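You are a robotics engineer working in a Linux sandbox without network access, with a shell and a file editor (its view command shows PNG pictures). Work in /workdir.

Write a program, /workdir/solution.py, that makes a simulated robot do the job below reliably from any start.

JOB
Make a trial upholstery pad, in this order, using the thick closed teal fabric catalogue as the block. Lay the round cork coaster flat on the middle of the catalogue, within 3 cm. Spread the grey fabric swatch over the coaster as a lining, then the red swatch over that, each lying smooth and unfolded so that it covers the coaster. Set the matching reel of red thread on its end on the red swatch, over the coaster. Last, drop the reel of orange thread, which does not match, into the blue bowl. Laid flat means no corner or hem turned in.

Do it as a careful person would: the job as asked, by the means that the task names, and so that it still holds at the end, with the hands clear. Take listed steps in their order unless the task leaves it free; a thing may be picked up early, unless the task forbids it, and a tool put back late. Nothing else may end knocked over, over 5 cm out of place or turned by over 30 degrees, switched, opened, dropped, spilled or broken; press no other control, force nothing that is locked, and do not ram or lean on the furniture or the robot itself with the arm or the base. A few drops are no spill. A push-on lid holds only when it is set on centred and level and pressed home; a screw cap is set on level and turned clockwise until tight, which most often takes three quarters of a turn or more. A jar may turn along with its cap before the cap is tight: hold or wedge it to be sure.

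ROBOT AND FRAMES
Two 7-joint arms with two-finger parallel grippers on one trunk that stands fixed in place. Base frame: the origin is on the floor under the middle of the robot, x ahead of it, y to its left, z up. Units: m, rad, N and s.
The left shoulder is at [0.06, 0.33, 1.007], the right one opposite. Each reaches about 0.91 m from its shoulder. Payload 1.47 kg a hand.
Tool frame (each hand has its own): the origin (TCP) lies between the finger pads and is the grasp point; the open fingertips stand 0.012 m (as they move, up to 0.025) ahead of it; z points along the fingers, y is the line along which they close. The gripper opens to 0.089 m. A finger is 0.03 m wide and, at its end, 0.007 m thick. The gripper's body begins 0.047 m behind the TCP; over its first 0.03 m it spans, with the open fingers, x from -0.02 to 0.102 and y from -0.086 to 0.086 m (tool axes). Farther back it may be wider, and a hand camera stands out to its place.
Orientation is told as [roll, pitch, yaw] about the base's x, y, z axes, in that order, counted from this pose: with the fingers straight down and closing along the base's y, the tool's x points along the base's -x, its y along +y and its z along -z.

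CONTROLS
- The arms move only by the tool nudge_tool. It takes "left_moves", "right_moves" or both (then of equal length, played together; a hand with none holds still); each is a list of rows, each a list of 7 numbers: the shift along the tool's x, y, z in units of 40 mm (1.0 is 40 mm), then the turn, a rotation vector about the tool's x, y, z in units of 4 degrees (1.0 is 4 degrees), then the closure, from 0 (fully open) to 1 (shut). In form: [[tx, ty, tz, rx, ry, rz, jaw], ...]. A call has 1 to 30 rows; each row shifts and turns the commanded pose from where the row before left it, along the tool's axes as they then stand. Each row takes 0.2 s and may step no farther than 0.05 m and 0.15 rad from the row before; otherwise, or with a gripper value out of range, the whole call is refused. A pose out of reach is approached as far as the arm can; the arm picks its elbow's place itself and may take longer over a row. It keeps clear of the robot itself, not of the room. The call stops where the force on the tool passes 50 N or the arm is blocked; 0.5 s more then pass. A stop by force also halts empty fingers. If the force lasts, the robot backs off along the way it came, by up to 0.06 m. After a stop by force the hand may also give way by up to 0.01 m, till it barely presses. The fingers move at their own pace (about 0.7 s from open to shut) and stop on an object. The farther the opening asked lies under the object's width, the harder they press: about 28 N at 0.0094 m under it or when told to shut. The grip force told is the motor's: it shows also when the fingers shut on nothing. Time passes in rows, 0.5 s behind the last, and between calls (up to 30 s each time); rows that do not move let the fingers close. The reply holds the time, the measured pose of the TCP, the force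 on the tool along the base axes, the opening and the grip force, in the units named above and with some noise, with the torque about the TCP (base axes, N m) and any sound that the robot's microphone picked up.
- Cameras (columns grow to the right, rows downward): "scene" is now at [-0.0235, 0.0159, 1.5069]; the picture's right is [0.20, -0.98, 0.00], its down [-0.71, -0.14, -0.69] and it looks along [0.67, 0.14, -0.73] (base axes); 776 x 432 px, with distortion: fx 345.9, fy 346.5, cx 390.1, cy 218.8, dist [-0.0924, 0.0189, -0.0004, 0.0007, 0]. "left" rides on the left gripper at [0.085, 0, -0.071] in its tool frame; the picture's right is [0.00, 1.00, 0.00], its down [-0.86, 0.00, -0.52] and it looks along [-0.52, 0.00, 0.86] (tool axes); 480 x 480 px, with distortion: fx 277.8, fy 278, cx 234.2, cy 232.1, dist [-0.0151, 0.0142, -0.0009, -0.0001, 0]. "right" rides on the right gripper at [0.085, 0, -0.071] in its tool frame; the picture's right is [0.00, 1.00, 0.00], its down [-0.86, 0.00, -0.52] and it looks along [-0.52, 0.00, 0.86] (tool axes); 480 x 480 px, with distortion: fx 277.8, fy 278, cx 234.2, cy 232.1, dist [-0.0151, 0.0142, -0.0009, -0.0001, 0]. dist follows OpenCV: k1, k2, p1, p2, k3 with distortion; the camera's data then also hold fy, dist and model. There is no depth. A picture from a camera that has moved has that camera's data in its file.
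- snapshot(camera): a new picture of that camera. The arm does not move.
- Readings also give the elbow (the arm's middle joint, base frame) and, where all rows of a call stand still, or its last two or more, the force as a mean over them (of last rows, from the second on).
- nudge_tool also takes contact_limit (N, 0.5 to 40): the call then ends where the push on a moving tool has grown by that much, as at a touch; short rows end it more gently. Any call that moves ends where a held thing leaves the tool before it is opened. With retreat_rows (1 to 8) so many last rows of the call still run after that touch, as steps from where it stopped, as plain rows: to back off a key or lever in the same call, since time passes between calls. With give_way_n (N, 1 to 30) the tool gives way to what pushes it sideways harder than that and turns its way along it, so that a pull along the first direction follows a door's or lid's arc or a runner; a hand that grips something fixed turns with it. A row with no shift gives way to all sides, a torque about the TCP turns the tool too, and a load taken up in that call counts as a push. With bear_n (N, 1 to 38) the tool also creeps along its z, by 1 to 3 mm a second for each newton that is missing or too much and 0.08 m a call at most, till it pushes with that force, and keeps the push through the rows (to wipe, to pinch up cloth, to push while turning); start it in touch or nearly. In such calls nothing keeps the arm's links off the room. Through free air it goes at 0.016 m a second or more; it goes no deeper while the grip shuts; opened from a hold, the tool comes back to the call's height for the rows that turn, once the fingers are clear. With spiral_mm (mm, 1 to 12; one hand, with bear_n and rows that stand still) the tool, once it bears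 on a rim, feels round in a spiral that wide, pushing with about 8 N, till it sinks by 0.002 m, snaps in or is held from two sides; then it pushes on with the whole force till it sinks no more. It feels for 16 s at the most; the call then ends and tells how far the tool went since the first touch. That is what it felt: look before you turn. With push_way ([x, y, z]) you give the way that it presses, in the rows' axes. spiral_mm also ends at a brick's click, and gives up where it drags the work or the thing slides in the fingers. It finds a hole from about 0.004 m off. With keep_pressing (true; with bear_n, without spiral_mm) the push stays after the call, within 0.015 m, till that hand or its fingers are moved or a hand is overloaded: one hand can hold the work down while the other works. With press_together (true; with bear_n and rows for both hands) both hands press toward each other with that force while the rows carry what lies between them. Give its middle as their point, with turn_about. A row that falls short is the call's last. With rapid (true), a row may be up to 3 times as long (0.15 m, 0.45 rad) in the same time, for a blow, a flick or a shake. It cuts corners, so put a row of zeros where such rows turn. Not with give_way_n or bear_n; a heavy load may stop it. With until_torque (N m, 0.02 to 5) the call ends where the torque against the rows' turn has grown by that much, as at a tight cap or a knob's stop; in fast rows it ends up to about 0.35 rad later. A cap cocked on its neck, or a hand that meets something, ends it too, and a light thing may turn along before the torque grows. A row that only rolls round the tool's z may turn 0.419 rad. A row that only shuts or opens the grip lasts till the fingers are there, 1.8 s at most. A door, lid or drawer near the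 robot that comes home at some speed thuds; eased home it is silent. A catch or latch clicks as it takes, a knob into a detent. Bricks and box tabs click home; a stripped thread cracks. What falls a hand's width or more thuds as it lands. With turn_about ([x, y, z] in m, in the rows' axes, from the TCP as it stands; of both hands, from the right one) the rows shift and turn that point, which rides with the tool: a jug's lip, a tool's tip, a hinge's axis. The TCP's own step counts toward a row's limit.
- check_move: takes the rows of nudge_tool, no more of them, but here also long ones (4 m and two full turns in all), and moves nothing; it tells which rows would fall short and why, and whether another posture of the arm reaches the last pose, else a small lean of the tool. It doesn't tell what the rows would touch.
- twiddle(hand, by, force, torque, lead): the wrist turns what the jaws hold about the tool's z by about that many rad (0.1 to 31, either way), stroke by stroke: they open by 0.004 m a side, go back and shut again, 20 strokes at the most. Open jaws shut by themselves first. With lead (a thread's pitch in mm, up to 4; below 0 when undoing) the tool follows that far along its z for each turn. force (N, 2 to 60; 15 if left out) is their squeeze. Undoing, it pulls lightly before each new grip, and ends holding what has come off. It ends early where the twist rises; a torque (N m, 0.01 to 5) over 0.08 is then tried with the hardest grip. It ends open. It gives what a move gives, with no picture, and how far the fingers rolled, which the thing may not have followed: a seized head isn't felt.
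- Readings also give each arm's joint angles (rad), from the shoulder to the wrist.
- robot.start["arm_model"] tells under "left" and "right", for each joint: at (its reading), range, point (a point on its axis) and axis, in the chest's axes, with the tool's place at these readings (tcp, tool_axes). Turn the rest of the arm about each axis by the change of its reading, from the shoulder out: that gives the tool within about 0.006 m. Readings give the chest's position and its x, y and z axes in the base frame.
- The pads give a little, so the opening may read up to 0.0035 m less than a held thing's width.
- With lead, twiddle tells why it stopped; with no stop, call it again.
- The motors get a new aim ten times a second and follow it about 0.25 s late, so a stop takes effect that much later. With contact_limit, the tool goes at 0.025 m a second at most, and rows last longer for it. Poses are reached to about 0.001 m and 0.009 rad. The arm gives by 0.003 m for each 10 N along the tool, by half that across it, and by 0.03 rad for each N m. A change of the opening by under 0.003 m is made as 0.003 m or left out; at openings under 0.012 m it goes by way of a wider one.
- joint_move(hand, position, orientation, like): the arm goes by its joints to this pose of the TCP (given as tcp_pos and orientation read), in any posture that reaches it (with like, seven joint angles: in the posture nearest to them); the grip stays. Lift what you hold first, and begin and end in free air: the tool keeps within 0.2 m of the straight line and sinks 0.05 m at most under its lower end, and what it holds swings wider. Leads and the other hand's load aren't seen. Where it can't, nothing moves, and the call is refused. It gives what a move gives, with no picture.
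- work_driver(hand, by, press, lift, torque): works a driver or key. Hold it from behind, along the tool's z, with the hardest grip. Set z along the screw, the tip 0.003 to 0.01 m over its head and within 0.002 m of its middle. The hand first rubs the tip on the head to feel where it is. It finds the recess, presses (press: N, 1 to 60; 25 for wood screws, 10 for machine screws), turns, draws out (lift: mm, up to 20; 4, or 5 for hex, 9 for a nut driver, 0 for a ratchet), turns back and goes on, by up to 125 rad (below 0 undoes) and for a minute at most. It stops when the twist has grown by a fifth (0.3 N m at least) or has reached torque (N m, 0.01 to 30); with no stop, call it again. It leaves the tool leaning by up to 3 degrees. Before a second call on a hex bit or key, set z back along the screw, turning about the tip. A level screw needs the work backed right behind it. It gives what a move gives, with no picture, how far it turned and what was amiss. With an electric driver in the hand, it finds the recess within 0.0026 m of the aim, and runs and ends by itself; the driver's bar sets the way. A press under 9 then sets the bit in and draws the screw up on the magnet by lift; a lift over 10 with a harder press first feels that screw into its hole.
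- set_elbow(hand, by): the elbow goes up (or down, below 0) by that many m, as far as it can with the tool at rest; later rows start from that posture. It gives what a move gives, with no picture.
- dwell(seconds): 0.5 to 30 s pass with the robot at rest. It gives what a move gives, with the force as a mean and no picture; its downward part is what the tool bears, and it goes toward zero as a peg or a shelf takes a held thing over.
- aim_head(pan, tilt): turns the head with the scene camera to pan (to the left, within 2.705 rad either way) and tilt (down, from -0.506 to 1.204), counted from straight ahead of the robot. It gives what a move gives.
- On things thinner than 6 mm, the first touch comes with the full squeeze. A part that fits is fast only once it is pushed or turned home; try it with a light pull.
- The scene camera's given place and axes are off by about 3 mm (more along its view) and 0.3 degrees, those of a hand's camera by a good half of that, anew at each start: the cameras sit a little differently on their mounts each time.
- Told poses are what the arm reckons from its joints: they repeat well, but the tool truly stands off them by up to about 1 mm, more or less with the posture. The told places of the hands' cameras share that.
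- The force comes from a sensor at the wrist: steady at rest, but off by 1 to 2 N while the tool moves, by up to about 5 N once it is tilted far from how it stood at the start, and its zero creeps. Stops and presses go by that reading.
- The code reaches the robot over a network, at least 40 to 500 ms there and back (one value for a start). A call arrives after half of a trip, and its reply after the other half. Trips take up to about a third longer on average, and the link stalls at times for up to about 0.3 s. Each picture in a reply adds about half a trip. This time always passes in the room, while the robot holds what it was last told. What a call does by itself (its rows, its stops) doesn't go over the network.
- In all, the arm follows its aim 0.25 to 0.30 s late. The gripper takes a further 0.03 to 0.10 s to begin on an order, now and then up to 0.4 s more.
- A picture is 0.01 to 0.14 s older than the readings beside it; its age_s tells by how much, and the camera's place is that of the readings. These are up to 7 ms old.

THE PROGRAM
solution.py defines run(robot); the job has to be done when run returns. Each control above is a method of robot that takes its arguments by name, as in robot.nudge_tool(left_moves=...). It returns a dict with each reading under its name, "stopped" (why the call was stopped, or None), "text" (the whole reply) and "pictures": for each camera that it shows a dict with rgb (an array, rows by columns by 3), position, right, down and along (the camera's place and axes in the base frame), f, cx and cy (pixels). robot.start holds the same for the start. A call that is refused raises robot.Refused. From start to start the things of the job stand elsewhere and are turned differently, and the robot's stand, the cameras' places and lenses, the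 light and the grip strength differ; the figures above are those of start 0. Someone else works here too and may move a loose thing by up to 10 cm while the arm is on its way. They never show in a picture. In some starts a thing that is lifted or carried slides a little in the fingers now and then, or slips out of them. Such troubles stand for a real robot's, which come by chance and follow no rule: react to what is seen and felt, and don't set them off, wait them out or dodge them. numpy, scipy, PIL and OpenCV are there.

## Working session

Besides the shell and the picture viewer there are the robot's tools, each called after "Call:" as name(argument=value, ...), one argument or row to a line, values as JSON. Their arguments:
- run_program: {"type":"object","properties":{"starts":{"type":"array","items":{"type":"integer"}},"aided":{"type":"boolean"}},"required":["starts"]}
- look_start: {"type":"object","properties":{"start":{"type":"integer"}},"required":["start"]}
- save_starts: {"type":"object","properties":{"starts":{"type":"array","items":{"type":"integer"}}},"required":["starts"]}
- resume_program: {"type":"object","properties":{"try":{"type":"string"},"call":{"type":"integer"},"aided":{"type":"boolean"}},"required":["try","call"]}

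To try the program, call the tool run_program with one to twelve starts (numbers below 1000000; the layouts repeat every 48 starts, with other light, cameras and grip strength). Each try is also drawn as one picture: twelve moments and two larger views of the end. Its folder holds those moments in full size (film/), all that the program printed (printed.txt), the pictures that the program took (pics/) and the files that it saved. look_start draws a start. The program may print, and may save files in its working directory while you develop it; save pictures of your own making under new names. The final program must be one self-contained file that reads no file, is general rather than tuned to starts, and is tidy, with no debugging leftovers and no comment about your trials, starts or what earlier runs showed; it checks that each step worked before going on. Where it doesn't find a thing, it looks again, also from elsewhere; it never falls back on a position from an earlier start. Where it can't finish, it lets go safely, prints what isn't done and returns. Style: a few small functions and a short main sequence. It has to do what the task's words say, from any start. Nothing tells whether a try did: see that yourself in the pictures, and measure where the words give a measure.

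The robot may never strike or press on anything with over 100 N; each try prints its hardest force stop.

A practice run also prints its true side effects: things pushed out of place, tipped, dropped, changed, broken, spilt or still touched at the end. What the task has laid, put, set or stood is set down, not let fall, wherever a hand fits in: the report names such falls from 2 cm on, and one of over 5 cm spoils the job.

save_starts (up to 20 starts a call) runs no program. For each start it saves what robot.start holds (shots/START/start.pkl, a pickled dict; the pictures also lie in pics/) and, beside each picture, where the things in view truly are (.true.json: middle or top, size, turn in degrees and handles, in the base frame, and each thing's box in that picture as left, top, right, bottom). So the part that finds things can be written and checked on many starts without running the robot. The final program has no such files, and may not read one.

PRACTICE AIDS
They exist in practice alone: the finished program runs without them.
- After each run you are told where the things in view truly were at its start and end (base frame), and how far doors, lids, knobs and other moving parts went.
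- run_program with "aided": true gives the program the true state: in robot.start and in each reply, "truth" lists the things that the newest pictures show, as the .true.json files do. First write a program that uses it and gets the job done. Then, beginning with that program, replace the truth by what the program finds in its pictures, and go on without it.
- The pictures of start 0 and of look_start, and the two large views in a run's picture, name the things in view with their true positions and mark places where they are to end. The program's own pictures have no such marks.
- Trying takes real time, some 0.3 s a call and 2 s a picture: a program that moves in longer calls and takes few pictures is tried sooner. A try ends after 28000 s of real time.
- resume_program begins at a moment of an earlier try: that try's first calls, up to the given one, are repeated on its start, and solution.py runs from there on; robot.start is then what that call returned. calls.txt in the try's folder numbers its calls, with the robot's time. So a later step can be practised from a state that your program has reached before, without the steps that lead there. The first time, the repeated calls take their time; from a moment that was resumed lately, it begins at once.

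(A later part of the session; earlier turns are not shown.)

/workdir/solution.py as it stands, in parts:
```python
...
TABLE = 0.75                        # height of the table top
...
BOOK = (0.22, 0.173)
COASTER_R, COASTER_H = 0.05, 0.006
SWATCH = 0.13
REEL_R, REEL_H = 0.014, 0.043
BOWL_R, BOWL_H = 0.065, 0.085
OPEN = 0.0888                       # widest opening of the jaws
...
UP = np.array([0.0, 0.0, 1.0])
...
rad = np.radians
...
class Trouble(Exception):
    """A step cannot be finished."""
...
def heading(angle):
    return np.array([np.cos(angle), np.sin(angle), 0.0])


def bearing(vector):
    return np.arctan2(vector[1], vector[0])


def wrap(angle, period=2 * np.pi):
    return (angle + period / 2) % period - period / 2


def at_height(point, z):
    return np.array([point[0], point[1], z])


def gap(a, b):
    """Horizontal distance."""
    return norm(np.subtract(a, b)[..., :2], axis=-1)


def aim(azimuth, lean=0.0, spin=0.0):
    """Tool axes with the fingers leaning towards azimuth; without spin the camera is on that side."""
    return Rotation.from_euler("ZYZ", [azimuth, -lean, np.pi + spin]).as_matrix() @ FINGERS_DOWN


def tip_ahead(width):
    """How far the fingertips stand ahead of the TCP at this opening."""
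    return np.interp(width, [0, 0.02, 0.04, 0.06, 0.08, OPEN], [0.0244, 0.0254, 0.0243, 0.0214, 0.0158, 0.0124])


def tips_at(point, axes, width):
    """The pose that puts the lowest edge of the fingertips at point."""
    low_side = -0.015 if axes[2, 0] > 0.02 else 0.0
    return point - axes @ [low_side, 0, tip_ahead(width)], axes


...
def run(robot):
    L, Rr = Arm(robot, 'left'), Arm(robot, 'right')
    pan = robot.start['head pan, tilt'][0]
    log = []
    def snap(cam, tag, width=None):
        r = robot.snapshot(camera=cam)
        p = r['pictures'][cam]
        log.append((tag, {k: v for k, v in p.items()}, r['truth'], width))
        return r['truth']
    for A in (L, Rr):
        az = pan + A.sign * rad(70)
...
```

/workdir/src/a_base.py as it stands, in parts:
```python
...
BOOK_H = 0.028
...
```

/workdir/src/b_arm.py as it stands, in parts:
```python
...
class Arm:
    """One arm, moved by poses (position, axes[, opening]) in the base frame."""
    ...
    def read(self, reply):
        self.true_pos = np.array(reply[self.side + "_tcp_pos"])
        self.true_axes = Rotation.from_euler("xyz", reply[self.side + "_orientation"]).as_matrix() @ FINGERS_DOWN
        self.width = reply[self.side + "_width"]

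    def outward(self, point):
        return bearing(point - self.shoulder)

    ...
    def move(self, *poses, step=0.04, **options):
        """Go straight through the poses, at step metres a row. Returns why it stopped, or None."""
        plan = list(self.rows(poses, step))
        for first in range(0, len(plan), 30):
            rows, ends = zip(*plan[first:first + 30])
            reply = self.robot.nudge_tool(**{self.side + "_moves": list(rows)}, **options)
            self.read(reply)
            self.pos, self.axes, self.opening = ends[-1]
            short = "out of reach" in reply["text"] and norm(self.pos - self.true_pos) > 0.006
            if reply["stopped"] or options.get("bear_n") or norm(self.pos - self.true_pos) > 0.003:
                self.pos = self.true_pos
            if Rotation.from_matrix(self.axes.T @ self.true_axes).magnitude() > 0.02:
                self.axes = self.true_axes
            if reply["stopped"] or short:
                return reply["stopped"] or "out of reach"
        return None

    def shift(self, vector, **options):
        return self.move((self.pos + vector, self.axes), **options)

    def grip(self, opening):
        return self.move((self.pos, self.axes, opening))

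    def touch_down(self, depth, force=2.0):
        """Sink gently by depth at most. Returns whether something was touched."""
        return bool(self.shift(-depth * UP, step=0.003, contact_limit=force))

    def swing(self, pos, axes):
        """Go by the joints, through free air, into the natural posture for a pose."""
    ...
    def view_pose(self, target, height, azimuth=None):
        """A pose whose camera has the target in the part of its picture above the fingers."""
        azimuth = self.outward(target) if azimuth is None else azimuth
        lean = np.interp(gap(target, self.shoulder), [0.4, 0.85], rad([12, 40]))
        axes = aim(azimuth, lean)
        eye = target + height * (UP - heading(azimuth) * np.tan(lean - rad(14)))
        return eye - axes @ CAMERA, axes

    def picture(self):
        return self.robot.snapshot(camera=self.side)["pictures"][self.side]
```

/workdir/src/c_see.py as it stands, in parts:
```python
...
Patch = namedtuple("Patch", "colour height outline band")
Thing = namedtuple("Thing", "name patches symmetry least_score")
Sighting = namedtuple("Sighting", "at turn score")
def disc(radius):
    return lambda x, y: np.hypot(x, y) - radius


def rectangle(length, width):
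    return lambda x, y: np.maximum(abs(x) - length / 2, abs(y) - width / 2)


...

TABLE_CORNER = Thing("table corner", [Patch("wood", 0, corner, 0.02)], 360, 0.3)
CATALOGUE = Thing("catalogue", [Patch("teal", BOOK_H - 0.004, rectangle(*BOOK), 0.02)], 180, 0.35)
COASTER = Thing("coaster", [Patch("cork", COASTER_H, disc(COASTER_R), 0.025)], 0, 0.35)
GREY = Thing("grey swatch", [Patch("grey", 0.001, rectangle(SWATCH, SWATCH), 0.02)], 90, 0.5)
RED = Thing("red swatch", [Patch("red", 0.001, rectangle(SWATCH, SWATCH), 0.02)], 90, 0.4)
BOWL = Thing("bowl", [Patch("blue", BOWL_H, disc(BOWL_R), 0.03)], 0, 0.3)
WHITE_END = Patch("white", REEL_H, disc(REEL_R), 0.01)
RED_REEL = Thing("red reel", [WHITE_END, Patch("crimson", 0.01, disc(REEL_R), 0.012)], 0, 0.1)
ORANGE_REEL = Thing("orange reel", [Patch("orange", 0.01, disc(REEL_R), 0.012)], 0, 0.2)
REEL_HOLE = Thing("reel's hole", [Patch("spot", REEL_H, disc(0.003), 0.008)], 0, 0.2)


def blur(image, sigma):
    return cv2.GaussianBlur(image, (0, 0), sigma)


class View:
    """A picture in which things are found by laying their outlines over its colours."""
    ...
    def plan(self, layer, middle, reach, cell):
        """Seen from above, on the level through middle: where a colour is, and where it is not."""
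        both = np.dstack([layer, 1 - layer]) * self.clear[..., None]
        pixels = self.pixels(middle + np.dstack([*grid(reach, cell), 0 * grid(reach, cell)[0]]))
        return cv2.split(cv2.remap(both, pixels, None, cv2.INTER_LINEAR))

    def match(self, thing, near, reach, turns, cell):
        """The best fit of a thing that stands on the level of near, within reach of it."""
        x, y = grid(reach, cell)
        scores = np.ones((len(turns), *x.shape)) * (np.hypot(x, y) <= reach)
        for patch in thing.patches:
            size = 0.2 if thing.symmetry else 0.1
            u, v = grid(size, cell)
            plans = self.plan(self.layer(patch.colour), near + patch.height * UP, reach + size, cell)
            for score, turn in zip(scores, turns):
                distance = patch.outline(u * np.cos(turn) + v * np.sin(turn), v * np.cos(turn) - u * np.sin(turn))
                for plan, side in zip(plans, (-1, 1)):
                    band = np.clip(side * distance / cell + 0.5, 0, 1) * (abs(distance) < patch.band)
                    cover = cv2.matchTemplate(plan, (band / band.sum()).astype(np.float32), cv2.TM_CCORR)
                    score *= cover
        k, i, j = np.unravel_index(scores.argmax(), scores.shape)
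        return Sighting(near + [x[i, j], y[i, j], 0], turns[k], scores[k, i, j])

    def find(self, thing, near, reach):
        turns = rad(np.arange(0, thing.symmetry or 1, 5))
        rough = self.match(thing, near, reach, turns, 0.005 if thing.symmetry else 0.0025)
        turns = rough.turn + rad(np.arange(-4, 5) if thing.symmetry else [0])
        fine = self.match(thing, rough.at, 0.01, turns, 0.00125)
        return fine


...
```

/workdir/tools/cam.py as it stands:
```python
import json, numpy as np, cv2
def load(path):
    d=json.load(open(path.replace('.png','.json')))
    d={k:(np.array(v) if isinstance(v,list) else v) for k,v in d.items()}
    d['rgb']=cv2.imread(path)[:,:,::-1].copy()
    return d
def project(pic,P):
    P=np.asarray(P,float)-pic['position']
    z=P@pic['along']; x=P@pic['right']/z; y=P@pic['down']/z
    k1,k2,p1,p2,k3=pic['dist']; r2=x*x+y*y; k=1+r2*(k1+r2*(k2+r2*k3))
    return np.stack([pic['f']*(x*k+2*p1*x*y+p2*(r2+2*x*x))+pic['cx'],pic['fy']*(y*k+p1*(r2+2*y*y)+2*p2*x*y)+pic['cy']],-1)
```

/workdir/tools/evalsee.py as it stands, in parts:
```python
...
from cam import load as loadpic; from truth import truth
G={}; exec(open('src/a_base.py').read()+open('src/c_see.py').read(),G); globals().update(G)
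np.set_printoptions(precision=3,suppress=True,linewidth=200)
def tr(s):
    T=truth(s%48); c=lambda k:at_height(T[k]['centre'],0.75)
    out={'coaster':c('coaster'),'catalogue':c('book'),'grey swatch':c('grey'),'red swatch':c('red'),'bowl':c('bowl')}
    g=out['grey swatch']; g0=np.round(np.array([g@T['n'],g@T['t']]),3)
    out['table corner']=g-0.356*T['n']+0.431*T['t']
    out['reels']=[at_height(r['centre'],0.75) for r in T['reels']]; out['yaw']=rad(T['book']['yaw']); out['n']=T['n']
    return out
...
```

```bash
cd /workdir && python3 - <<'E'
import re
s=open('src/c_see.py').read()
s=s.replace('''    def find(self, thing, near, reach):
        turns = rad(np.arange(0, thing.symmetry or 1, 5))
        rough = self.match(thing, near, reach, turns, 0.005 if thing.symmetry else 0.0025)
        turns = rough.turn + rad(np.arange(-4, 5) if thing.symmetry else [0])
        fine = self.match(thing, rough.at, 0.01, turns, 0.00125)
        return fine
''','''    def find(self, thing, near, reach, facing=0.0):
        """A sighting of the thing within reach of near, or None."""
        turns = facing + rad(np.arange(-thing.turns / 2, thing.turns / 2 + 1, 5))
        rough = self.match(thing, near, reach, turns, 0.005 if thing.turns else 0.002)
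        turns = rough.turn + rad(np.arange(-4, 5) if thing.turns else [0])
        fine = self.match(thing, rough.at, 0.01, turns, 0.00125)
        return fine if fine.score >= thing.least_score else None
''').replace('"name patches symmetry least_score"','"name patches turns least_score"').replace('0.2 if thing.symmetry else','0.2 if thing.turns else')
s=s.replace('corner, 0.02)], 360, 0.3)','corner, 0.02)], 80, 0.5)')
s=s.replace('rectangle(*BOOK), 0.02)], 180, 0.35)','rectangle(*BOOK), 0.02)], 180, 0.45)').replace('disc(COASTER_R), 0.025)], 0, 0.35)','disc(COASTER_R), 0.025)], 0, 0.45)')
s=s.replace('disc(BOWL_R), 0.03)], 0, 0.3)','disc(BOWL_R), 0.03)], 0, 0.45)').replace('0.012)], 0, 0.1)','0.012)], 0, 0.2)').replace('[Patch("orange", 0.01, disc(REEL_R), 0.012)], 0, 0.2)','[Patch("orange", 0.01, disc(REEL_R), 0.012)], 0, 0.35)').replace('disc(0.003), 0.008)], 0, 0.2)','disc(0.003), 0.008)], 0, 0.6)')
open('src/c_see.py','w').write(s)
E
cat > src/d_bench.py <<'E'


# ---------------------------------------------------------------- keeping track of the table

def outline_of_hand(opening):
    """Points on the fingers, their linkage, the camera and the wrist, in the tool's frame."""
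    half = opening / 2
    parts = [((-0.015, 0.015), half + 0.007, tip_ahead(opening)), ((-0.015, 0.015), half + 0.015, -0.01),
             ((-0.02, 0.02), half + 0.05, -0.045), ((-0.02, 0.102), 0.03, -0.047),
             ((-0.06, -0.04), 0.04, -0.075), ((-0.06, 0.05), 0.04, -0.125), ((-0.13, 0.05), 0.05, -0.25)]
    return np.array([[x, y * k, z] for xs, y, z in parts for x in xs for k in (-1, -0.5, 0.5, 1)])


class Bench:
    """The two arms at the table, and where each thing was last seen."""

    def __init__(self, robot):
        self.robot = robot
        self.arms = self.left, self.right = Arm(robot, "left"), Arm(robot, "right")
        self.ahead = robot.start["head pan, tilt"][0]
        self.seen = {}
        self.parked = set()
        self.coaster_offset = np.zeros(3)

    def park(self, arm):
        if arm not in self.parked:
            if arm.pos[2] < 1.05 or gap(arm.pos, arm.shoulder) > 0.55:
                arm.move(arm.raised(arm.outward(arm.pos)))
            arm.swing(*arm.raised(self.ahead + arm.sign * rad(70)))
            self.parked.add(arm)

    def bring(self, arm, target):
        """Have this arm alone over the table."""
        self.park(self.right if arm is self.left else self.left)
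        if arm in self.parked:
            arm.swing(*arm.raised(arm.outward(target)))
            self.parked.remove(arm)

    def nearest_arm(self, point):
        return min(self.arms, key=lambda arm: gap(point, arm.shoulder))

    def outside(self, thing, points):
        """How far points lie outside a thing's outline, seen from above."""
        at, turn, _ = self.seen[thing.name]
        along, across = (points - at) @ heading(turn), (points - at) @ heading(turn + np.pi / 2)
        return thing.patches[0].outline(along, across)

    def ground(self, point):
        """The place on the table or the catalogue that lies under a point."""
        on_book = CATALOGUE.name in self.seen and self.outside(CATALOGUE, point) < 0
        return at_height(point, TABLE + BOOK_H * on_book)

    def clearance(self, points, ignore=()):
        """The least distance of the points from the things that stand on the table."""
        things = [t for t in (CATALOGUE, BOWL, RED_REEL, ORANGE_REEL) if t.name in self.seen and t not in ignore]
        return min((np.maximum(self.outside(t, points), points[:, 2] - self.seen[t.name].at[2] - t.height).min()
                    for t in things), default=1.0)

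    def merit(self, arm, poses, opening, ignore=()):
        """Zero for poses that are well in range, natural and clear of everything; less otherwise."""
        points = np.vstack([pos + outline_of_hand(opening) @ axes.T for pos, axes in poses])
        twist = max(abs(wrap(bearing(axes[:, 2] - axes[:, 0] * axes[2, 2]) - arm.outward(pos))) for pos, axes in poses)
        slack = min(arm.slack(*pose) for pose in poses)
        return (min(slack - 0.03, 0) + 4 * min(slack, 0) + 3 * min(self.clearance(points, ignore) - 0.015, 0)
                - 0.005 * twist - 0.1 * max(twist - rad(100), 0))

    def note(self, view, thing, near, reach):
        """Find a thing in a view, on the table or on the catalogue, and remember it."""
        found = view.find(thing, near, reach, self.ahead)
        if found and thing not in (CATALOGUE, BOWL, TABLE_CORNER) and self.ground(found.at)[2] != near[2]:
            found = view.find(thing, self.ground(found.at), 0.04, self.ahead)
        if found and gap(found.at, self.nearest_arm(found.at).shoulder) < 0.95:
            self.seen[thing.name] = found
            return found
        return None

    def view(self, arm, target, height):
        self.bring(arm, target)
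        arm.move(arm.view_pose(target, height))
        return arm.view()

    def survey(self, things):
        """Look over the whole table with the head. Returns the things that were not found."""
        for arm in self.arms:
            self.park(arm)
        self.robot.aim_head(pan=self.ahead, tilt=0.85)
        view = View(self.robot.snapshot(camera="scene")["pictures"]["scene"])
        middle = at_height(0.6 * heading(self.ahead), TABLE)
        return [thing for thing in things if not self.note(view, thing, middle, 0.7)]

    def scan(self, things):
        """Look for things with the hands' cameras, place by place. Returns those still missing."""
        for across, along in (0.3, 0.55), (0.2, 0.75), (0.0, 0.5), (-0.1, 0.75), (-0.3, 0.5), (-0.5, 0.6):
            if things:
                spot = at_height(along * heading(self.ahead) + across * heading(self.ahead + np.pi / 2), TABLE)
                view = self.view(self.nearest_arm(spot), spot, 0.42)
                things = [thing for thing in things if not self.note(view, thing, spot, 0.4)]
        return things

    def search(self, thing):
        if self.survey([thing]) and self.scan([thing]):
            raise Trouble(f"the {thing.name} is nowhere to be seen")

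    def where(self, thing):
        if thing.name not in self.seen:
            self.search(thing)
        return self.seen[thing.name].at

    def locate(self, thing, arm):
        """A fresh sighting from right above the thing."""
        for _ in range(5):
            last = self.where(thing)
            found = self.note(self.view(arm, last, 0.21 + thing.height + thing.size / 2), thing, last, 0.2)
            if not found:
                del self.seen[thing.name]
            elif gap(found.at, last) < 0.04:
                return found
        raise Trouble(f"the {thing.name} cannot be made out")

    def pad(self, arm):
        """The middle of the coaster's top, once it lies on the catalogue."""
        return self.locate(CATALOGUE, arm).at + self.coaster_offset + (BOOK_H + COASTER_H) * UP
E
cat > src/e_coaster.py <<'E'


# ---------------------------------------------------------------- the coaster

PUSH_OPENING = 0.06
SCOOP_SLOPE = rad(38)


def find_table_corner(bench, arm):
    """The table's near left corner, from a wide look that a closer one bears out."""
    ahead, left = heading(bench.ahead), heading(bench.ahead + np.pi / 2)
    for aside in (0.12, 0.25, 0.0):
        spot = at_height(bench.where(COASTER), TABLE) - 0.1 * ahead + aside * left
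        wide = bench.view(arm, spot, 0.42).find(TABLE_CORNER, spot, 0.3, bench.ahead)
        if wide:
            inside = wide.at + 0.1 * heading(wide.turn) - 0.05 * heading(wide.turn + np.pi / 2)
            close = bench.view(arm, inside, 0.3).find(TABLE_CORNER, wide.at, 0.1, bench.ahead)
            if close and gap(close.at, wide.at) < 0.03:
                return close
    raise Trouble("the table's edge cannot be made out")


def push_poses(arm, start, end):
    """Where the hand begins and ends to slide the coaster, cradled between the open fingertips."""
    way = heading(bearing(end - start))
    axes = aim(arm.outward(start) + wrap(bearing(way) - arm.outward(start), np.pi))
    behind = np.sqrt(COASTER_R ** 2 - PUSH_OPENING ** 2 / 4) + 0.015
    return [tips_at(tips + 0.0025 * UP, axes, PUSH_OPENING) for tips in (start - (behind + 0.01) * way, end - behind * way)]


def push_coaster(arm, start, end):
    (first, axes), (last, _) = push_poses(arm, start, end)
    arm.move((first + 0.07 * UP, axes, PUSH_OPENING), (first + 0.04 * UP, axes))
    if not arm.move((first, axes), step=0.005, contact_limit=4):
        arm.move((last, axes), step=0.008)
        arm.shift(0.005 * heading(bearing(start - end)))
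    arm.shift(0.1 * UP)


def next_push(bench, arm, start, edge):
    """Where to slide the coaster: out over the left edge if the way is free, else away from what blocks it."""
    ahead, left = heading(edge.turn), heading(edge.turn + np.pi / 2)
    spots = [edge.at + along * ahead - 0.02 * left for along in np.arange(0.06, 0.2, 0.01)]
    detours = [start + 0.06 * heading(angle) for angle in rad(np.arange(0, 360, 15))]
    detours = [p for p in detours if 0.04 < (p - edge.at) @ ahead < 0.23 and (p - edge.at) @ left < -0.04]

    def merit(end):
        path = np.linspace(start, end, 12)
        squeeze = min(bench.clearance(path[1:]) - min(bench.clearance(path[:1]), COASTER_R + 0.005), 0)
        return 10 * squeeze + bench.merit(arm, push_poses(arm, start, end), PUSH_OPENING) - 0.02 * gap(end, spots[3])

    direct = max(spots, key=merit)
    return direct if merit(direct) > -0.05 else max(detours + [direct], key=merit)


def scoop_pose(centre, azimuth, tilt, opening, drop=0.0):
    """The pose in which the lower finger bears the rim of a coaster that is tilted about its far edge."""
    way = heading(azimuth)
    rim = centre + COASTER_R * way + 2 * COASTER_R * (np.sin(tilt) * UP - np.cos(tilt) * way) - drop * UP
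    axes = aim(azimuth, np.pi / 2 - SCOOP_SLOPE, np.pi / 2)
    upper_side = axes[:, 1] * np.sign(axes[2, 1])
    return rim + upper_side * opening / 2 - axes[:, 2] * (tip_ahead(opening) - 0.02), axes, opening


def scoop_coaster(arm, centre, azimuth):
    """Get a finger under the overhanging rim, tilt the coaster up and shut on it."""
    under, axes, opening = scoop_pose(centre, azimuth, 0, 0.05, drop=0.006)
    outside = under - 0.045 * heading(azimuth)
    arm.swing(outside + 0.12 * UP, axes)
    arm.move((outside, axes, opening), step=0.02)
    arm.move((under, axes), step=0.005, contact_limit=4)
    arm.move(*[scoop_pose(centre, azimuth, tilt, opening) for tilt in np.linspace(0, SCOOP_SLOPE, 5)], step=0.006)
    arm.move(*[scoop_pose(centre, azimuth, SCOOP_SLOPE, width) for width in np.linspace(opening, COASTER_H, 9)[1:]])
    arm.grip(0)
    return arm.holds(COASTER_H)


def set_coaster_down(arm, centre, azimuth):
    """Rest the far edge, open, lower the near rim on the lower finger and draw it out."""
    arm.move(scoop_pose(centre, azimuth, SCOOP_SLOPE, COASTER_H, drop=-0.001)[:2], step=0.004, contact_limit=2)
    arm.move(*[scoop_pose(centre, azimuth, SCOOP_SLOPE, width) for width in np.linspace(0.015, 0.055, 5)],
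             *[scoop_pose(centre, azimuth, tilt, 0.055) for tilt in rad([30, 24, 18, 13])], step=0.006)
    arm.shift(-0.03 * heading(azimuth), step=0.004)


def carry_coaster(bench, arm, centre, edge):
    inward = edge.turn - np.pi / 2
    held = scoop_coaster(arm, centre, inward + rad(10))
    if held:
        azimuth = inward + rad(35)
        goal = bench.ground(bench.where(CATALOGUE)) - 0.006 * heading(azimuth)
        lifted = arm.pos + (BOOK_H + 0.015) * UP + 0.04 * heading(inward)
        over = scoop_pose(goal, azimuth, SCOOP_SLOPE, COASTER_H, drop=-0.015)[:2]
        arm.move((lifted, arm.axes), over, step=0.015)
        arm.view()
        if arm.holds(COASTER_H):
            set_coaster_down(arm, goal, azimuth)
        bench.seen[COASTER.name] = Sighting(bench.ground(arm.pos + COASTER_R * heading(azimuth)), 0.0, 0.0)
    else:
        arm.move((arm.pos - 0.04 * heading(inward), arm.axes, 0.05), step=0.01)
    arm.shift(0.14 * UP)
    arm.grip(OPEN)
    arm.swing(*arm.view_pose(bench.where(COASTER), 0.3))


def lay_coaster(bench):
    """Slide the coaster out over the table's edge, where it can be gripped, and lay it on the catalogue."""
    arm, edge = bench.left, None
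    for _ in range(10):
        book = bench.locate(CATALOGUE, arm).at
        if edge is None:
            edge = find_table_corner(bench, arm)
        coaster = bench.locate(COASTER, arm).at
        if gap(coaster, book) < 0.015:
            bench.coaster_offset = at_height(coaster - book, 0)
            return
        if coaster[2] > TABLE:
            push_coaster(arm, coaster, bench.ground(book))
            bench.seen[COASTER.name] = Sighting(bench.ground(book), 0.0, 0.0)
        elif (edge.at - coaster) @ heading(edge.turn + np.pi / 2) < 0.026:
            carry_coaster(bench, arm, coaster, edge)
        else:
            end = next_push(bench, arm, coaster, edge)
            push_coaster(arm, coaster, end)
            bench.seen[COASTER.name] = Sighting(end, 0.0, 0.0)
    raise Trouble("the coaster does not come to lie on the catalogue")
E
cat > src/f_cloth.py <<'E'


# ---------------------------------------------------------------- the swatches

PINCH_OPENING = 0.025
PINCH_OFFSET = 0.04                 # from the swatch's middle towards one hem
PINCH_LEAN = rad(35)
# The fingertips' way when draping: along the pull from the goal's middle, and above it.
DRAPE = [(-0.065, 0.12), (-0.045, 0.095), (-0.0125, 0.0735), (0.014, 0.047), (0.03, 0.023), (0.037, 0.006)]

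Pinch = namedtuple("Pinch", "arm side azimuth")


def hem_way(pinch):
    return heading(pinch.azimuth + pinch.side * np.pi / 2)


def pinch_pose(pinch, middle, along=PINCH_OFFSET, above=0.0, opening=0.0):
    return tips_at(middle + along * hem_way(pinch) + above * UP, aim(pinch.azimuth, PINCH_LEAN), opening)


def choose_pinches(bench, swatch, book, arms):
    """How to take the swatch by one hem, and how to lay it square with the catalogue."""
    def taking(pinch):
        poses = [pinch_pose(pinch, swatch.at), pinch_pose(pinch, swatch.at, 0.0, 0.15)]
        return bench.merit(pinch.arm, poses, PINCH_OPENING, ignore=[CATALOGUE] * (swatch.at[2] > TABLE))

    def laying(pinch):
        poses = [pinch_pose(pinch, bench.ground(book.at), *DRAPE[i]) for i in (0, -1)]
        return bench.merit(pinch.arm, poses, PINCH_OPENING, ignore=[CATALOGUE])

    quarters = rad([0, 90, 180, 270])
    pairs = [(max((Pinch(arm, side, swatch.turn + quarter) for quarter in quarters), key=taking),
              max((Pinch(arm, side, book.turn + quarter) for quarter in quarters), key=laying))
             for arm in arms for side in (1, -1)]
    return max(pairs, key=lambda pair: taking(pair[0]) + laying(pair[1]))


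def pinch_up(pinch, middle):
    """Pinch a pleat near one hem and lift until the swatch hangs free."""
    arm = pinch.arm
    arm.move((*pinch_pose(pinch, middle, above=0.08), PINCH_OPENING), pinch_pose(pinch, middle, above=0.008))
    if arm.touch_down(0.02):
        arm.press_and_shut(4.0)
    arm.move(pinch_pose(pinch, middle, -0.01, 0.15), step=0.02)
    return arm.holds(0.002)


def drape(pinch, goal):
    """Land the free hem first and draw the swatch out over the goal; then pat the pleat flat."""
    arm = pinch.arm
    arm.move(pinch_pose(pinch, goal, DRAPE[0][0], 0.15), step=0.02)
    arm.view()
    arm.move(*[pinch_pose(pinch, goal, *point) for point in DRAPE], step=0.01)
    arm.move(*[(arm.pos, arm.axes, opening) for opening in (0.013, 0.02, 0.03, 0.04)])
    arm.shift(0.03 * UP, step=0.02)
    arm.grip(0)
    arm.move(pinch_pose(pinch, goal, above=0.015))
    arm.touch_down(0.03, force=4.0)
    arm.move((arm.pos + 0.02 * UP, arm.axes), (arm.pos + 0.1 * UP, arm.axes, OPEN))


def spread(bench, thing):
    """Lay a swatch over the coaster."""
    bench.where(thing)
    for _ in range(4):
        take, _ = choose_pinches(bench, bench.seen[thing.name], bench.seen[CATALOGUE.name], bench.arms)
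        arm = take.arm
        goal = bench.pad(arm)
        swatch = bench.locate(thing, arm)
        if gap(swatch.at, goal) < 0.03:
            return
        take, lay = choose_pinches(bench, swatch, bench.seen[CATALOGUE.name], [arm])
        if pinch_up(take, swatch.at):
            drape(lay, goal)
            bench.seen[thing.name] = Sighting(bench.ground(goal), lay.azimuth, 0.0)
        else:
            arm.grip(OPEN)
    raise Trouble(f"the {thing.name} does not come to lie flat over the coaster")
E
cat > src/g_reels.py <<'E'


# ---------------------------------------------------------------- the reels

REEL_OPENING = 0.06
REEL_GRIP = 0.036                   # height of the grasp point over a reel's foot
AZIMUTHS = rad(np.arange(-180, 180, 15))


def best_axes(bench, arm, point, leans, ignore):
    """The most convenient way to have the hand at a point, and its merit; earlier leans are preferred."""
    options = [(aim(azimuth, lean), 0.004 * rank) for rank, lean in enumerate(leans) for azimuth in AZIMUTHS]
    merits = [bench.merit(arm, [(point, axes), (point + 0.08 * UP, axes)], REEL_OPENING, ignore) - handicap
              for axes, handicap in options]
    return options[np.argmax(merits)][0], max(merits)


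def choose_reel_grip(bench, reel, goal, upright):
    """The arm and the hand's axes for taking a reel and for bringing it to the goal."""
    plans = []
    for arm, (rank, lean) in product(bench.arms, enumerate(rad([40, 30, 15]))):
        take, easy = best_axes(bench, arm, bench.where(reel) + REEL_GRIP * UP, [lean], [reel])
        leave, easy_too = best_axes(bench, arm, goal, [lean] if upright else rad([0, 15, 30, 40]), [reel])
        plans.append((easy + easy_too - 0.01 * rank, arm, take, leave))
    return max(plans, key=lambda plan: plan[0])[1:]


def take_reel(bench, arm, reel, axes):
    """Grip a standing reel, aiming by the hole in its upper end."""
    foot = bench.where(reel)
    bench.bring(arm, foot)
    hover = foot + (REEL_GRIP + 0.06) * UP - 0.04 * axes[:, 2]
    arm.move((at_height(hover, 0.95) - 0.03 * axes[:, 2], axes, REEL_OPENING), (hover, axes))
    hole = arm.view().find(REEL_HOLE, foot, 0.035)
    if not hole:
        del bench.seen[reel.name]
        return False
    bench.seen[reel.name] = hole
    arm.move((hole.at + (REEL_GRIP + 0.04) * UP, axes))
    if not arm.move((hole.at + REEL_GRIP * UP, axes), step=0.005, contact_limit=3):
        arm.move((arm.pos, axes, 0.032))
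        arm.grip(0)
    return arm.holds(2 * REEL_R)


def carry_reel(bench, arm, reel, goal, axes):
    """Carry the reel to just above the goal, no higher than the things on the way demand."""
    for height in goal[2] + np.arange(0.015, 0.15, 0.02):
        way = [(at_height(arm.pos, height), arm.axes), (at_height(goal, height), axes)]
        poses = [end[:2] for _, end in arm.rows(way, 0.04)][-1:0:-1]
        points = np.vstack([pos + np.vstack([outline_of_hand(2 * REEL_R) @ turned.T, -REEL_GRIP * UP])
                            for pos, turned in poses if pos[2] > height - 1e-6])
        if bench.clearance(points, [reel]) > 0.015:
            break
    arm.move(*way, step=0.015)
    return arm.holds(2 * REEL_R)


def let_go(arm):
    arm.move((arm.pos, arm.axes, 0.036), (arm.pos, arm.axes, 0.05))
    arm.move((arm.pos + 0.05 * UP, arm.axes), (arm.pos + 0.12 * UP, arm.axes, OPEN), step=0.02)


def stand_red_reel(bench):
    for _ in range(4):
        rough = bench.ground(bench.where(CATALOGUE)) + (COASTER_H + REEL_GRIP) * UP
        arm, take, leave = choose_reel_grip(bench, RED_REEL, rough, upright=True)
        goal = bench.pad(arm) + 0.002 * UP
        if take_reel(bench, arm, RED_REEL, take) and carry_reel(bench, arm, RED_REEL, goal + REEL_GRIP * UP, leave):
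            arm.view()
            arm.move((goal + (REEL_GRIP + 0.008) * UP, leave), step=0.01)
            arm.touch_down(0.02)
            let_go(arm)
            hole = bench.view(arm, goal, 0.25).find(REEL_HOLE, goal, 0.03)
            if hole:
                bench.seen[RED_REEL.name] = hole
                return
        else:
            let_go(arm)
    raise Trouble("the red reel does not come to stand on the pad")


def drop_orange_reel(bench):
    for _ in range(4):
        arm, take, leave = choose_reel_grip(bench, ORANGE_REEL, bench.where(BOWL) + (BOWL_H + 0.05) * UP, upright=False)
        bowl = bench.locate(BOWL, arm).at
        over = bowl + (BOWL_H + REEL_GRIP) * UP
        if take_reel(bench, arm, ORANGE_REEL, take) and carry_reel(bench, arm, ORANGE_REEL, over, leave):
            arm.view()
            arm.touch_down(arm.pos[2] - (TABLE + BOWL_H - 0.028 + 0.035 * leave[2, 0]))
            let_go(arm)
            bench.view(arm, bowl, 0.3)
            return
        else:
            let_go(arm)
    raise Trouble("the orange reel does not come to lie in the bowl")
E
cat > src/h_main.py <<'E'


# ---------------------------------------------------------------- the job

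def run(robot):
    bench = Bench(robot)
    steps = [("lay the coaster on the catalogue", lambda: lay_coaster(bench)),
             ("spread the grey swatch", lambda: spread(bench, GREY)),
             ("spread the red swatch", lambda: spread(bench, RED)),
             ("stand the red reel on the pad", lambda: stand_red_reel(bench)),
             ("drop the orange reel into the bowl", lambda: drop_orange_reel(bench))]
    try:
        bench.scan(bench.survey([CATALOGUE, COASTER, GREY, RED, RED_REEL, ORANGE_REEL, BOWL]))
        while steps:
            steps[0][1]()
            steps.pop(0)
        for arm in bench.arms:
            bench.park(arm)
    except (Trouble, robot.Refused) as trouble:
        print(f"Stopped, as {trouble}. Not done: {'; '.join(name for name, _ in steps)}.")
E
python3 - <<'E'
s=open('/workdir/src/b_arm.py').read()
s=s.replace('''    def picture(self):
        return self.robot.snapshot(camera=self.side)["pictures"][self.side]
''','''    def raised(self, azimuth):
        """A pose high above the table and near the shoulder."""
        return at_height(self.shoulder + 0.38 * heading(azimuth), 1.08), aim(azimuth, rad(10))

    def view(self):
        reply = self.robot.snapshot(camera=self.side)
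        return View(reply["pictures"][self.side], self.width)
''').replace('''    def touch_down(''','''    def press_and_shut(self, force):
        """Bear down with a force and shut the fingers under it."""
        rows = [[0.0] * 6 + [float(1 - self.opening / OPEN)]] * 3 + [[0.0] * 6 + [1.0]] * 4
        self.read(self.robot.nudge_tool(**{self.side + "_moves": rows}, bear_n=force, push_way=(-self.axes[2]).tolist()))
        self.pos, self.opening = self.true_pos, 0.0

    def holds(self, thickness):
        """Whether the shut fingers have something of about this thickness between them."""
        return self.opening < thickness and 0.4 * thickness < self.width < 1.3 * thickness + 0.006

    def touch_down(''').replace(' or options.get("bear_n")','')
open('/workdir/src/b_arm.py','w').write(s)
s=open('/workdir/src/c_see.py').read()
a=s.index('TABLE_CORNER = '); b=s.index('def blur')
s=s[:a]+'''SQUARE = rectangle(SWATCH, SWATCH)
WHITE_END = Patch("white", REEL_H, disc(REEL_R), 0.01)
TABLE_CORNER = Thing("table corner", 0.4, 0, [Patch("wood", 0, corner, 0.02)], 80, 0.5)
CATALOGUE = Thing("catalogue", 0.22, BOOK_H, [Patch("teal", BOOK_H - 0.004, rectangle(*BOOK), 0.02)], 180, 0.45)
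COASTER = Thing("coaster", 0.1, COASTER_H, [Patch("cork", COASTER_H, disc(COASTER_R), 0.025)], 0, 0.45)
GREY = Thing("grey swatch", SWATCH, 0.002, [Patch("grey", 0.002, SQUARE, 0.02)], 90, 0.5)
RED = Thing("red swatch", SWATCH, 0.002, [Patch("red", 0.002, SQUARE, 0.02)], 90, 0.45)
BOWL = Thing("bowl", 0.13, BOWL_H, [Patch("blue", BOWL_H, disc(BOWL_R), 0.03)], 0, 0.45)
RED_REEL = Thing("red reel", 0.03, REEL_H, [WHITE_END, Patch("crimson", 0.01, disc(REEL_R), 0.012)], 0, 0.2)
ORANGE_REEL = Thing("orange reel", 0.03, REEL_H, [Patch("orange", 0.01, disc(REEL_R), 0.012)], 0, 0.35)
REEL_HOLE = Thing("reel's hole", 0.01, REEL_H, [Patch("spot", REEL_H, disc(0.003), 0.008)], 0, 0.6)


'''+s[b:]
s=s.replace('"name patches turns least_score"','"name size height patches turns least_score"').replace('size = 0.2 if thing.turns else 0.1','size = 0.65 * thing.size + patch.band').replace('reach + size, cell)','(len(x) + len(u) - 2) / 2 * cell, cell)')
open('/workdir/src/c_see.py','w').write(s)
E
cat > dev/harness.py <<'E'


# ======== development harness (not part of the final program)
import json as _json, pickle as _pickle, time as _time, traceback as _tb
np.set_printoptions(precision=3, suppress=True, linewidth=200)
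_run = run
_LOG = open('log.txt', 'w')
_state = {'truth': [], 't': 0, 'n': 0, 'views': []}
def _log(*a):
    print(f"[{_state['n']:3d} {_state['t']:6.1f}]", *a, file=_LOG); _LOG.flush()
_NAMES = {'catalogue': 'fabric catalogue', 'coaster': 'coaster', 'grey swatch': 'fabric swatch', 'red swatch': 'fabric swatch', 'bowl': 'slop bowl',
          'red reel': 'thread spool', 'orange reel': 'thread spool', "reel's hole": 'thread spool'}
class _Spy:
    def __init__(s, robot): s._r = robot; s.start = robot.start; s.Refused = robot.Refused
    def __getattr__(s, name):
        def call(**kw):
            _state['n'] += 1
            try: r = getattr(s._r, name)(**kw)
            except s.Refused as e:
                _log('REFUSED', name, str(e)[:300]); raise
            _state['t'] = r.get('t', _state['t'])
            if name == 'snapshot':
                _state['truth'] = r.get('truth', [])
                p = dict(r['pictures'][kw['camera']]); p['rgb'] = cv2.imencode('.png', p['rgb'])[1]
                _state['views'].append((_state['n'], kw['camera'], p, _state['truth'], r.get(kw['camera'] + '_width')))
            extra = [l for l in r['text'].split('\n') if not l.startswith(('t:', 'left_', 'right_', 'chest', 'head pan', 'taken', 'left joints', 'right joints')) and 'changed by as much' not in l]
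            side = kw.get('hand') or ('left' if 'left_moves' in kw else 'right' if 'right_moves' in kw else None)
            if side:
                opt = {k: v for k, v in kw.items() if k in ('contact_limit', 'bear_n')}
                _log(' ', name[:5], side[0], np.array(r[side + '_tcp_pos']), 'w', r[side + '_width'], 'F', np.round(r[side + '_contact_force'], 1), 'q', np.round(r[side + '_joint angles'], 1), opt or '', ('!! ' + ' | '.join(extra)[:260]) if extra else '')
            return r
        return call
_find = View.find
def _spy_find(self, thing, near, reach, facing=0.0):
    f = _find(self, thing._replace(least_score=0), near, reach, facing)
    ts = [t for t in _state['truth'] if t['name'] == _NAMES.get(thing.name) and 'centre' in t]
    note = ''
    if ts:
        t = min(ts, key=lambda t: gap(t['centre'], f.at))
        note = f"err {np.round((f.at - t['centre'])[:2] * 1000)} " + ' '.join(f'{k}={t[k]}' for k in ('centre', 'tilt', 'lies_open', 'top_z') if k in t)
    _log('SEE', thing.name, f'{f.score:.2f}', 'ok' if f.score >= thing.least_score else 'NO', f.at, f'{np.degrees(f.turn):.0f}', note)
    return f if f.score >= thing.least_score else None
View.find = _spy_find
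def _trace(name):
    fn = globals()[name]
    def wrapped(*a, **k):
        _log('>>', name); out = fn(*a, **k)
        if isinstance(out, (bool, np.bool_)): _log('<<', name, out)
        return out
    globals()[name] = wrapped
for _n in ('lay_coaster push_coaster scoop_coaster set_coaster_down spread pinch_up drape take_reel carry_reel stand_red_reel drop_orange_reel' + ' ' + globals().get('_EXTRA', '')).split():
    if _n in globals(): _trace(_n)
def run(robot):
    try: globals().get('_experiment', _run)(_Spy(robot))
    except Exception:
        _log(_tb.format_exc()); print(_tb.format_exc()[-600:])
    _pickle.dump(_state['views'], open('views.pkl', 'wb'))
E
cat > build.sh <<'E'
#!/bin/bash
# build.sh dev [extra.py] | final
cd /workdir
if [ "$1" = dev ]; then cat src/*.py $2 dev/harness.py > solution.py; else cat src/*.py > solution.py; fi
python3 -c "import ast;ast.parse(open('solution.py').read())"
E
chmod +x build.sh; ./build.sh dev; cat > /tmp/v.py <<'E'
import sys,time; sys.argv=['x','none']; exec(open('tools/evalsee.py').read())
import glob; exec(''.join(open(f).read() for f in sorted(glob.glob('src/*.py'))))
class R:
    start={'head pan, tilt':[0.2,0.8],'left_tcp_pos':[0.4,0.2,1.1],'right_tcp_pos':[0.4,-0.2,1.1],'left_orientation':[0,0,0],'right_orientation':[0,0,0],'left_width':0.0888,'right_width':0.0888}
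def az(axes): return round(np.degrees(bearing(axes[:,2]-axes[:,0]*axes[2,2]))), round(np.degrees(np.arcsin(axes[2,0])))
for s in range(48):
    T=tr(s); b=Bench(R); a=bearing(T['n'])
    for k in ('catalogue','coaster','grey swatch','red swatch','bowl'): b.seen[k]=Sighting(T[k],T['yaw'] if k=='catalogue' else a,1)
    b.seen['red reel']=Sighting(T['reels'][0],0,1); b.seen['orange reel']=Sighting(T['reels'][1],0,1)
    edge=Sighting(T['table corner'],a,1); end=next_push(b,b.left,T['coaster'],edge)
    line=f"{s} push {np.round([(end-edge.at)@T['n'],(end-edge.at)@heading(a+np.pi/2)],2)} m{b.merit(b.left,push_poses(b.left,T['coaster'],end),0.06):.3f} sl {b.left.slack(*scoop_pose(end,a-rad(80),0,0.05)):.2f} {b.left.slack(*scoop_pose(b.ground(T['catalogue']),a-rad(55),rad(38),0.0)):.2f}"
    for k in ('grey swatch','red swatch'):
        t,l=choose_pinches(b,b.seen[k],b.seen['catalogue'],b.arms)
        line+=f" |{t.arm.side[0]}{t.side:+d} {np.degrees(wrap(t.azimuth)):.0f} {np.degrees(wrap(l.azimuth)):.0f} {t.arm.slack(*pinch_pose(t,T[k],-0.01,0.15)):.2f} {l.arm.slack(*pinch_pose(l,b.ground(T['catalogue']),*DRAPE[0])):.2f}"
    g=b.ground(T['catalogue'])+0.042*UP
    arm,t,l=choose_reel_grip(b,RED_REEL,g,True); line+=f" |{arm.side[0]} {az(t)}{az(l)} {b.merit(arm,[(T['reels'][0]+0.036*UP,t),(g,l)],0.06,[RED_REEL]):.3f}"
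    g=T['bowl']+0.135*UP
    arm,t,l=choose_reel_grip(b,ORANGE_REEL,g,False); line+=f" |{arm.side[0]} {az(t)}{az(l)} {b.merit(arm,[(T['reels'][1]+0.036*UP,t),(g,l)],0.06,[ORANGE_REEL]):.3f}"
    print(line)
E
cp /tmp/v.py tools/plancheck.py; time python3 tools/plancheck.py
```

```text
Traceback (most recent call last):
  File "/workdir/tools/plancheck.py", line 13, in <module>
    t,l=choose_pinches(b,b.seen[k],b.seen['catalogue'],b.arms)
        ~~~~~~~~~~~~~~^^^^^^^^^^^^^^^^^^^^^^^^^^^^^^^^^^^^^^^^
  File "<string>", line 587, in choose_pinches
  File "<string>", line 580, in taking
TypeError: can't multiply sequence by non-int of type 'numpy.bool'

real	0m0.970s
user	0m0.860s
sys	0m0.123s
```

```bash
cd /workdir && sed -i 's/ignore=\[CATALOGUE\] \* (swatch.at\[2\] > TABLE))/[CATALOGUE] if swatch.at[2] > TABLE else [])/' src/f_cloth.py && time python3 tools/plancheck.py
```

```text
0 push [ 0.09 -0.02] m-0.005 sl 0.12 0.18 |l+1 0 20 0.05 0.17 |r+1 0 20 0.06 0.17 |l (-30, 40)(-30, 40) -0.001 |r (0, 40)(0, 0) -0.001
1 push [ 0.2  -0.02] m-0.005 sl 0.08 0.12 |l+1 0 4 0.10 0.22 |r-1 0 4 0.09 0.18 |l (-45, 40)(-30, 40) -0.000 |r (30, 40)(-15, 0) -0.001
2 push [ 0.19 -0.02] m-0.004 sl -0.03 0.21 |l+1 0 -1 0.02 0.11 |r-1 0 -1 -0.02 0.08 |l (-45, 40)(-30, 40) -0.000 |r (15, 40)(-15, 0) -0.002
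3 push [ 0.19 -0.02] m-0.007 sl 0.01 0.15 |l+1 0 -56 0.07 0.19 |r-1 0 34 0.03 0.21 |l (-60, 40)(-30, 40) -0.000 |r (15, 40)(-15, 0) -0.000
4 push [ 0.09 -0.02] m-0.003 sl 0.19 0.09 |l+1 0 14 0.08 0.21 |r-1 0 14 0.11 0.12 |r (15, 40)(45, 40) -0.001 |r (-45, 40)(-15, 0) -0.004
5 push [ 0.06 -0.02] m-0.006 sl 0.14 0.23 |l+1 0 -64 -0.01 0.19 |r-1 0 26 0.02 0.22 |r (15, 40)(30, 40) -0.000 |r (0, 40)(-15, 0) -0.000
6 push [ 0.09 -0.02] m-0.004 sl 0.12 0.16 |l+1 0 -13 0.05 0.14 |r-1 0 77 0.05 0.10 |r (0, 40)(45, 40) -0.001 |r (30, 40)(-15, 0) -0.001
7 push [ 0.09 -0.02] m-0.007 sl 0.08 0.23 |l+1 0 -1 0.01 0.10 |r-1 0 -1 0.00 0.22 |r (-30, 40)(30, 40) -0.002 |r (0, 40)(-15, 0) -0.002
8 push [ 0.17 -0.02] m-0.006 sl 0.02 0.23 |l+1 0 -5 0.01 0.21 |r-1 0 85 0.00 0.10 |r (15, 40)(45, 40) -0.000 |r (15, 40)(0, 0) -0.002
9 push [ 0.19 -0.02] m-0.007 sl 0.08 0.10 |l+1 0 -11 0.10 0.22 |r-1 0 79 0.09 0.18 |l (-45, 40)(-30, 40) -0.001 |r (0, 40)(0, 0) -0.002
10 push [ 0.13 -0.02] m-0.007 sl 0.05 0.20 |l+1 0 0 0.01 0.18 |r-1 0 0 0.00 0.11 |l (-60, 40)(-30, 40) -0.001 |r (0, 40)(-15, 0) -0.001
11 push [ 0.07 -0.02] m-0.004 sl 0.13 0.21 |l+1 0 4 -0.01 0.11 |r-1 0 4 0.02 0.20 |r (-45, 40)(30, 40) -0.004 |r (-90, 40)(-15, 0) -0.007
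12 push [ 0.06 -0.02] m-0.005 sl 0.14 0.23 |l+1 0 3 -0.01 0.10 |r-1 0 3 0.02 0.18 |r (0, 40)(30, 40) -0.000 |r (0, 40)(-30, 0) -0.000
13 push [ 0.2  -0.02] m-0.001 sl 0.04 0.07 |l+1 0 -1 0.12 0.18 |l+1 0 -1 0.05 0.18 |l (-30, 40)(-30, 40) -0.000 |r (30, 40)(-15, 0) -0.001
14 push [ 0.12 -0.02] m-0.009 sl 0.10 0.10 |l+1 0 -45 0.12 0.14 |r-1 0 45 0.07 0.23 |r (30, 40)(45, 40) -0.000 |r (45, 40)(-30, 0) -0.003
15 push [ 0.11 -0.02] m-0.009 sl 0.09 0.03 |l+1 45 59 0.22 0.17 |l+1 45 59 0.19 0.17 |l (60, 40)(15, 40) -0.005 |l (-15, 40)(-15, 30) -0.001
16 push [ 0.06 -0.02] m-0.006 sl 0.18 0.17 |l+1 0 -75 0.03 0.24 |r-1 0 15 0.07 0.19 |l (-45, 40)(-45, 40) -0.000 |r (0, 40)(-15, 0) -0.000
17 push [ 0.07 -0.02] m-0.005 sl 0.10 0.19 |l-1 0 -3 0.08 0.16 |l+1 0 -3 0.01 0.17 |l (-45, 40)(0, 40) -0.000 |r (45, 40)(0, 0) -0.000
18 push [ 0.06 -0.02] m-0.007 sl 0.18 0.23 |l+1 0 -77 0.03 0.18 |r-1 0 13 0.07 0.23 |r (-90, 40)(30, 40) -0.008 |r (-60, 40)(0, 0) -0.006
19 push [ 0.13 -0.02] m-0.008 sl 0.08 0.15 |l+1 0 -74 -0.01 0.10 |r-1 0 16 0.02 0.22 |r (-15, 40)(15, 40) -0.000 |r (-30, 40)(-30, 0) -0.001
20 push [ 0.09 -0.02] m-0.006 sl 0.12 0.13 |l+1 0 1 0.05 0.23 |r-1 0 1 0.05 0.11 |r (15, 40)(45, 40) -0.001 |r (0, 40)(-30, 0) -0.001
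21 push [ 0.06 -0.02] m-0.007 sl 0.14 0.16 |l+1 0 -27 0.05 0.23 |r-1 0 63 0.05 0.19 |r (15, 40)(30, 40) -0.000 |r (-45, 40)(0, 0) -0.005
22 push [ 0.2  -0.02] m-0.004 sl 0.04 0.09 |l+1 0 -1 0.12 0.16 |l-1 0 -1 0.06 0.10 |r (15, 40)(45, 40) -0.000 |r (30, 40)(-15, 0) -0.000
23 push [ 0.2  -0.02] m-0.001 sl 0.04 0.16 |l+1 0 -34 0.05 0.21 |r+1 0 56 0.06 0.18 |r (-15, 40)(30, 40) -0.002 |r (15, 40)(0, 0) -0.000
24 push [ 0.2  -0.02] m-0.005 sl 0.11 0.15 |r-1 0 -3 0.04 0.21 |r-1 0 -3 0.11 0.21 |r (0, 40)(30, 40) -0.000 |r (-45, 40)(-30, 0) -0.003
25 push [ 0.2  -0.02] m-0.005 sl 0.04 0.11 |l+1 0 4 0.12 0.23 |r-1 0 4 0.07 0.17 |l (-60, 40)(-30, 40) -0.000 |r (15, 40)(-15, 0) -0.001
26 push [ 0.06 -0.02] m-0.007 sl 0.14 0.13 |l+1 0 -3 0.05 0.24 |r-1 0 -3 0.05 0.12 |l (-45, 40)(-30, 40) -0.001 |r (15, 40)(-15, 0) -0.000
27 push [ 0.09 -0.02] m-0.007 sl 0.12 0.15 |l+1 0 -59 0.05 0.19 |r-1 0 31 0.05 0.22 |l (-60, 40)(-30, 40) -0.000 |r (-30, 40)(-15, 0) -0.003
28 push [ 0.09 -0.02] m-0.003 sl 0.15 0.16 |l+1 0 -36 0.03 0.17 |r+1 0 54 0.07 0.12 |l (-60, 40)(-15, 40) -0.000 |r (15, 40)(15, 0) -0.001
29 push [ 0.09 -0.02] m-0.007 sl 0.15 0.21 |l+1 0 -75 0.03 0.21 |r-1 0 15 0.07 0.22 |r (15, 40)(30, 40) -0.000 |r (15, 40)(-30, 0) -0.002
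30 push [ 0.2  -0.02] m-0.002 sl 0.04 0.19 |l+1 0 -1 0.12 0.17 |l+1 0 -1 0.05 0.17 |l (-45, 40)(-30, 40) -0.000 |r (45, 40)(-15, 0) -0.001
31 push [ 0.14 -0.02] m-0.038 sl 0.08 0.18 |l+1 0 -74 0.05 0.23 |r-1 0 16 0.05 0.16 |l (-60, 40)(-30, 40) -0.000 |r (30, 40)(-15, 0) -0.002
32 push [ 0.08 -0.02] m-0.004 sl 0.13 0.15 |l+1 0 12 0.05 0.19 |r-1 0 12 0.05 0.16 |l (-45, 40)(-30, 40) -0.000 |r (15, 40)(-15, 0) -0.000
33 push [ 0.09 -0.02] m-0.005 sl 0.12 0.15 |l+1 0 -62 0.05 0.19 |r-1 0 28 0.05 0.21 |l (-75, 40)(-30, 40) -0.002 |r (15, 40)(-30, 0) -0.000
34 push [ 0.2  -0.02] m-0.002 sl 0.07 0.22 |l+1 0 -69 0.03 0.20 |r-1 0 21 0.07 0.23 |r (0, 40)(30, 40) -0.000 |r (0, 40)(-30, 0) -0.001
35 push [ 0.09 -0.02] m-0.005 sl 0.12 0.23 |l+1 0 2 0.05 0.10 |r-1 0 2 0.05 0.16 |r (15, 40)(30, 40) -0.000 |r (-75, 40)(-15, 0) -0.008
36 push [ 0.2  -0.02] m-0.003 sl 0.04 0.06 |l+1 0 12 0.12 0.18 |r-1 0 12 0.07 0.13 |l (-45, 40)(-30, 40) -0.001 |r (-15, 40)(0, 0) -0.003
37 push [ 0.08 -0.02] m-0.005 sl 0.13 0.16 |l+1 0 -16 0.05 0.23 |r-1 0 74 0.05 0.21 |r (0, 40)(45, 40) -0.001 |r (30, 40)(-15, 0) -0.001
38 push [ 0.09 -0.02] m-0.009 sl 0.12 0.20 |l+1 0 -12 0.05 0.09 |r-1 0 -12 0.05 0.17 |l (-75, 40)(-45, 40) -0.001 |r (0, 40)(-30, 0) -0.002
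39 push [ 0.09 -0.02] m-0.006 sl 0.12 0.13 |l+1 0 -75 0.05 0.18 |r+1 0 15 0.06 0.24 |r (15, 40)(45, 40) -0.000 |r (15, 40)(-15, 0) -0.000
40 push [ 0.2  -0.02] m-0.006 sl -0.03 0.17 |l+1 0 4 0.02 0.18 |r-1 0 4 -0.02 0.15 |r (0, 40)(30, 40) -0.001 |r (15, 40)(-15, 0) -0.000
41 push [ 0.08 -0.02] m-0.006 sl 0.20 0.18 |r-1 0 5 0.04 0.23 |r-1 0 5 0.11 0.23 |r (-45, 40)(30, 40) -0.002 |r (0, 40)(-15, 0) -0.001
42 push [ 0.08 -0.02] m-0.009 sl 0.09 0.16 |l+1 0 -80 0.01 0.10 |r-1 0 10 0.00 0.17 |l (-45, 40)(-30, 40) -0.000 |r (0, 40)(-15, 0) -0.000
43 push [ 0.09 -0.02] m-0.005 sl 0.15 0.09 |l+1 0 -2 0.10 0.23 |r-1 0 -2 0.09 0.21 |l (-45, 40)(-45, 40) -0.001 |r (-30, 40)(-15, 0) -0.003
44 push [ 0.09 -0.02] m-0.006 sl 0.05 0.20 |l+1 0 -31 0.02 0.23 |r-1 0 59 -0.02 0.16 |r (15, 40)(30, 40) -0.001 |r (0, 40)(-15, 0) -0.001
45 push [ 0.06 -0.02] m-0.006 sl 0.21 0.17 |l+1 0 -31 0.08 0.21 |r-1 0 59 0.11 0.16 |r (15, 40)(30, 40) -0.000 |r (45, 40)(-30, 0) -0.004
46 push [ 0.09 -0.02] m-0.006 sl 0.15 0.16 |l+1 0 -65 0.03 0.21 |r-1 0 25 0.07 0.23 |l (-60, 40)(-30, 40) -0.000 |r (-15, 40)(-15, 0) -0.003
47 push [ 0.2  -0.02] m-0.001 sl 0.08 0.13 |l+1 0 8 0.10 0.23 |r-1 0 8 0.09 0.13 |l (-60, 40)(-30, 40) -0.001 |r (105, 40)(0, 0) -0.018
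real	0m12.274s
user	0m12.247s
sys	0m0.087s
```

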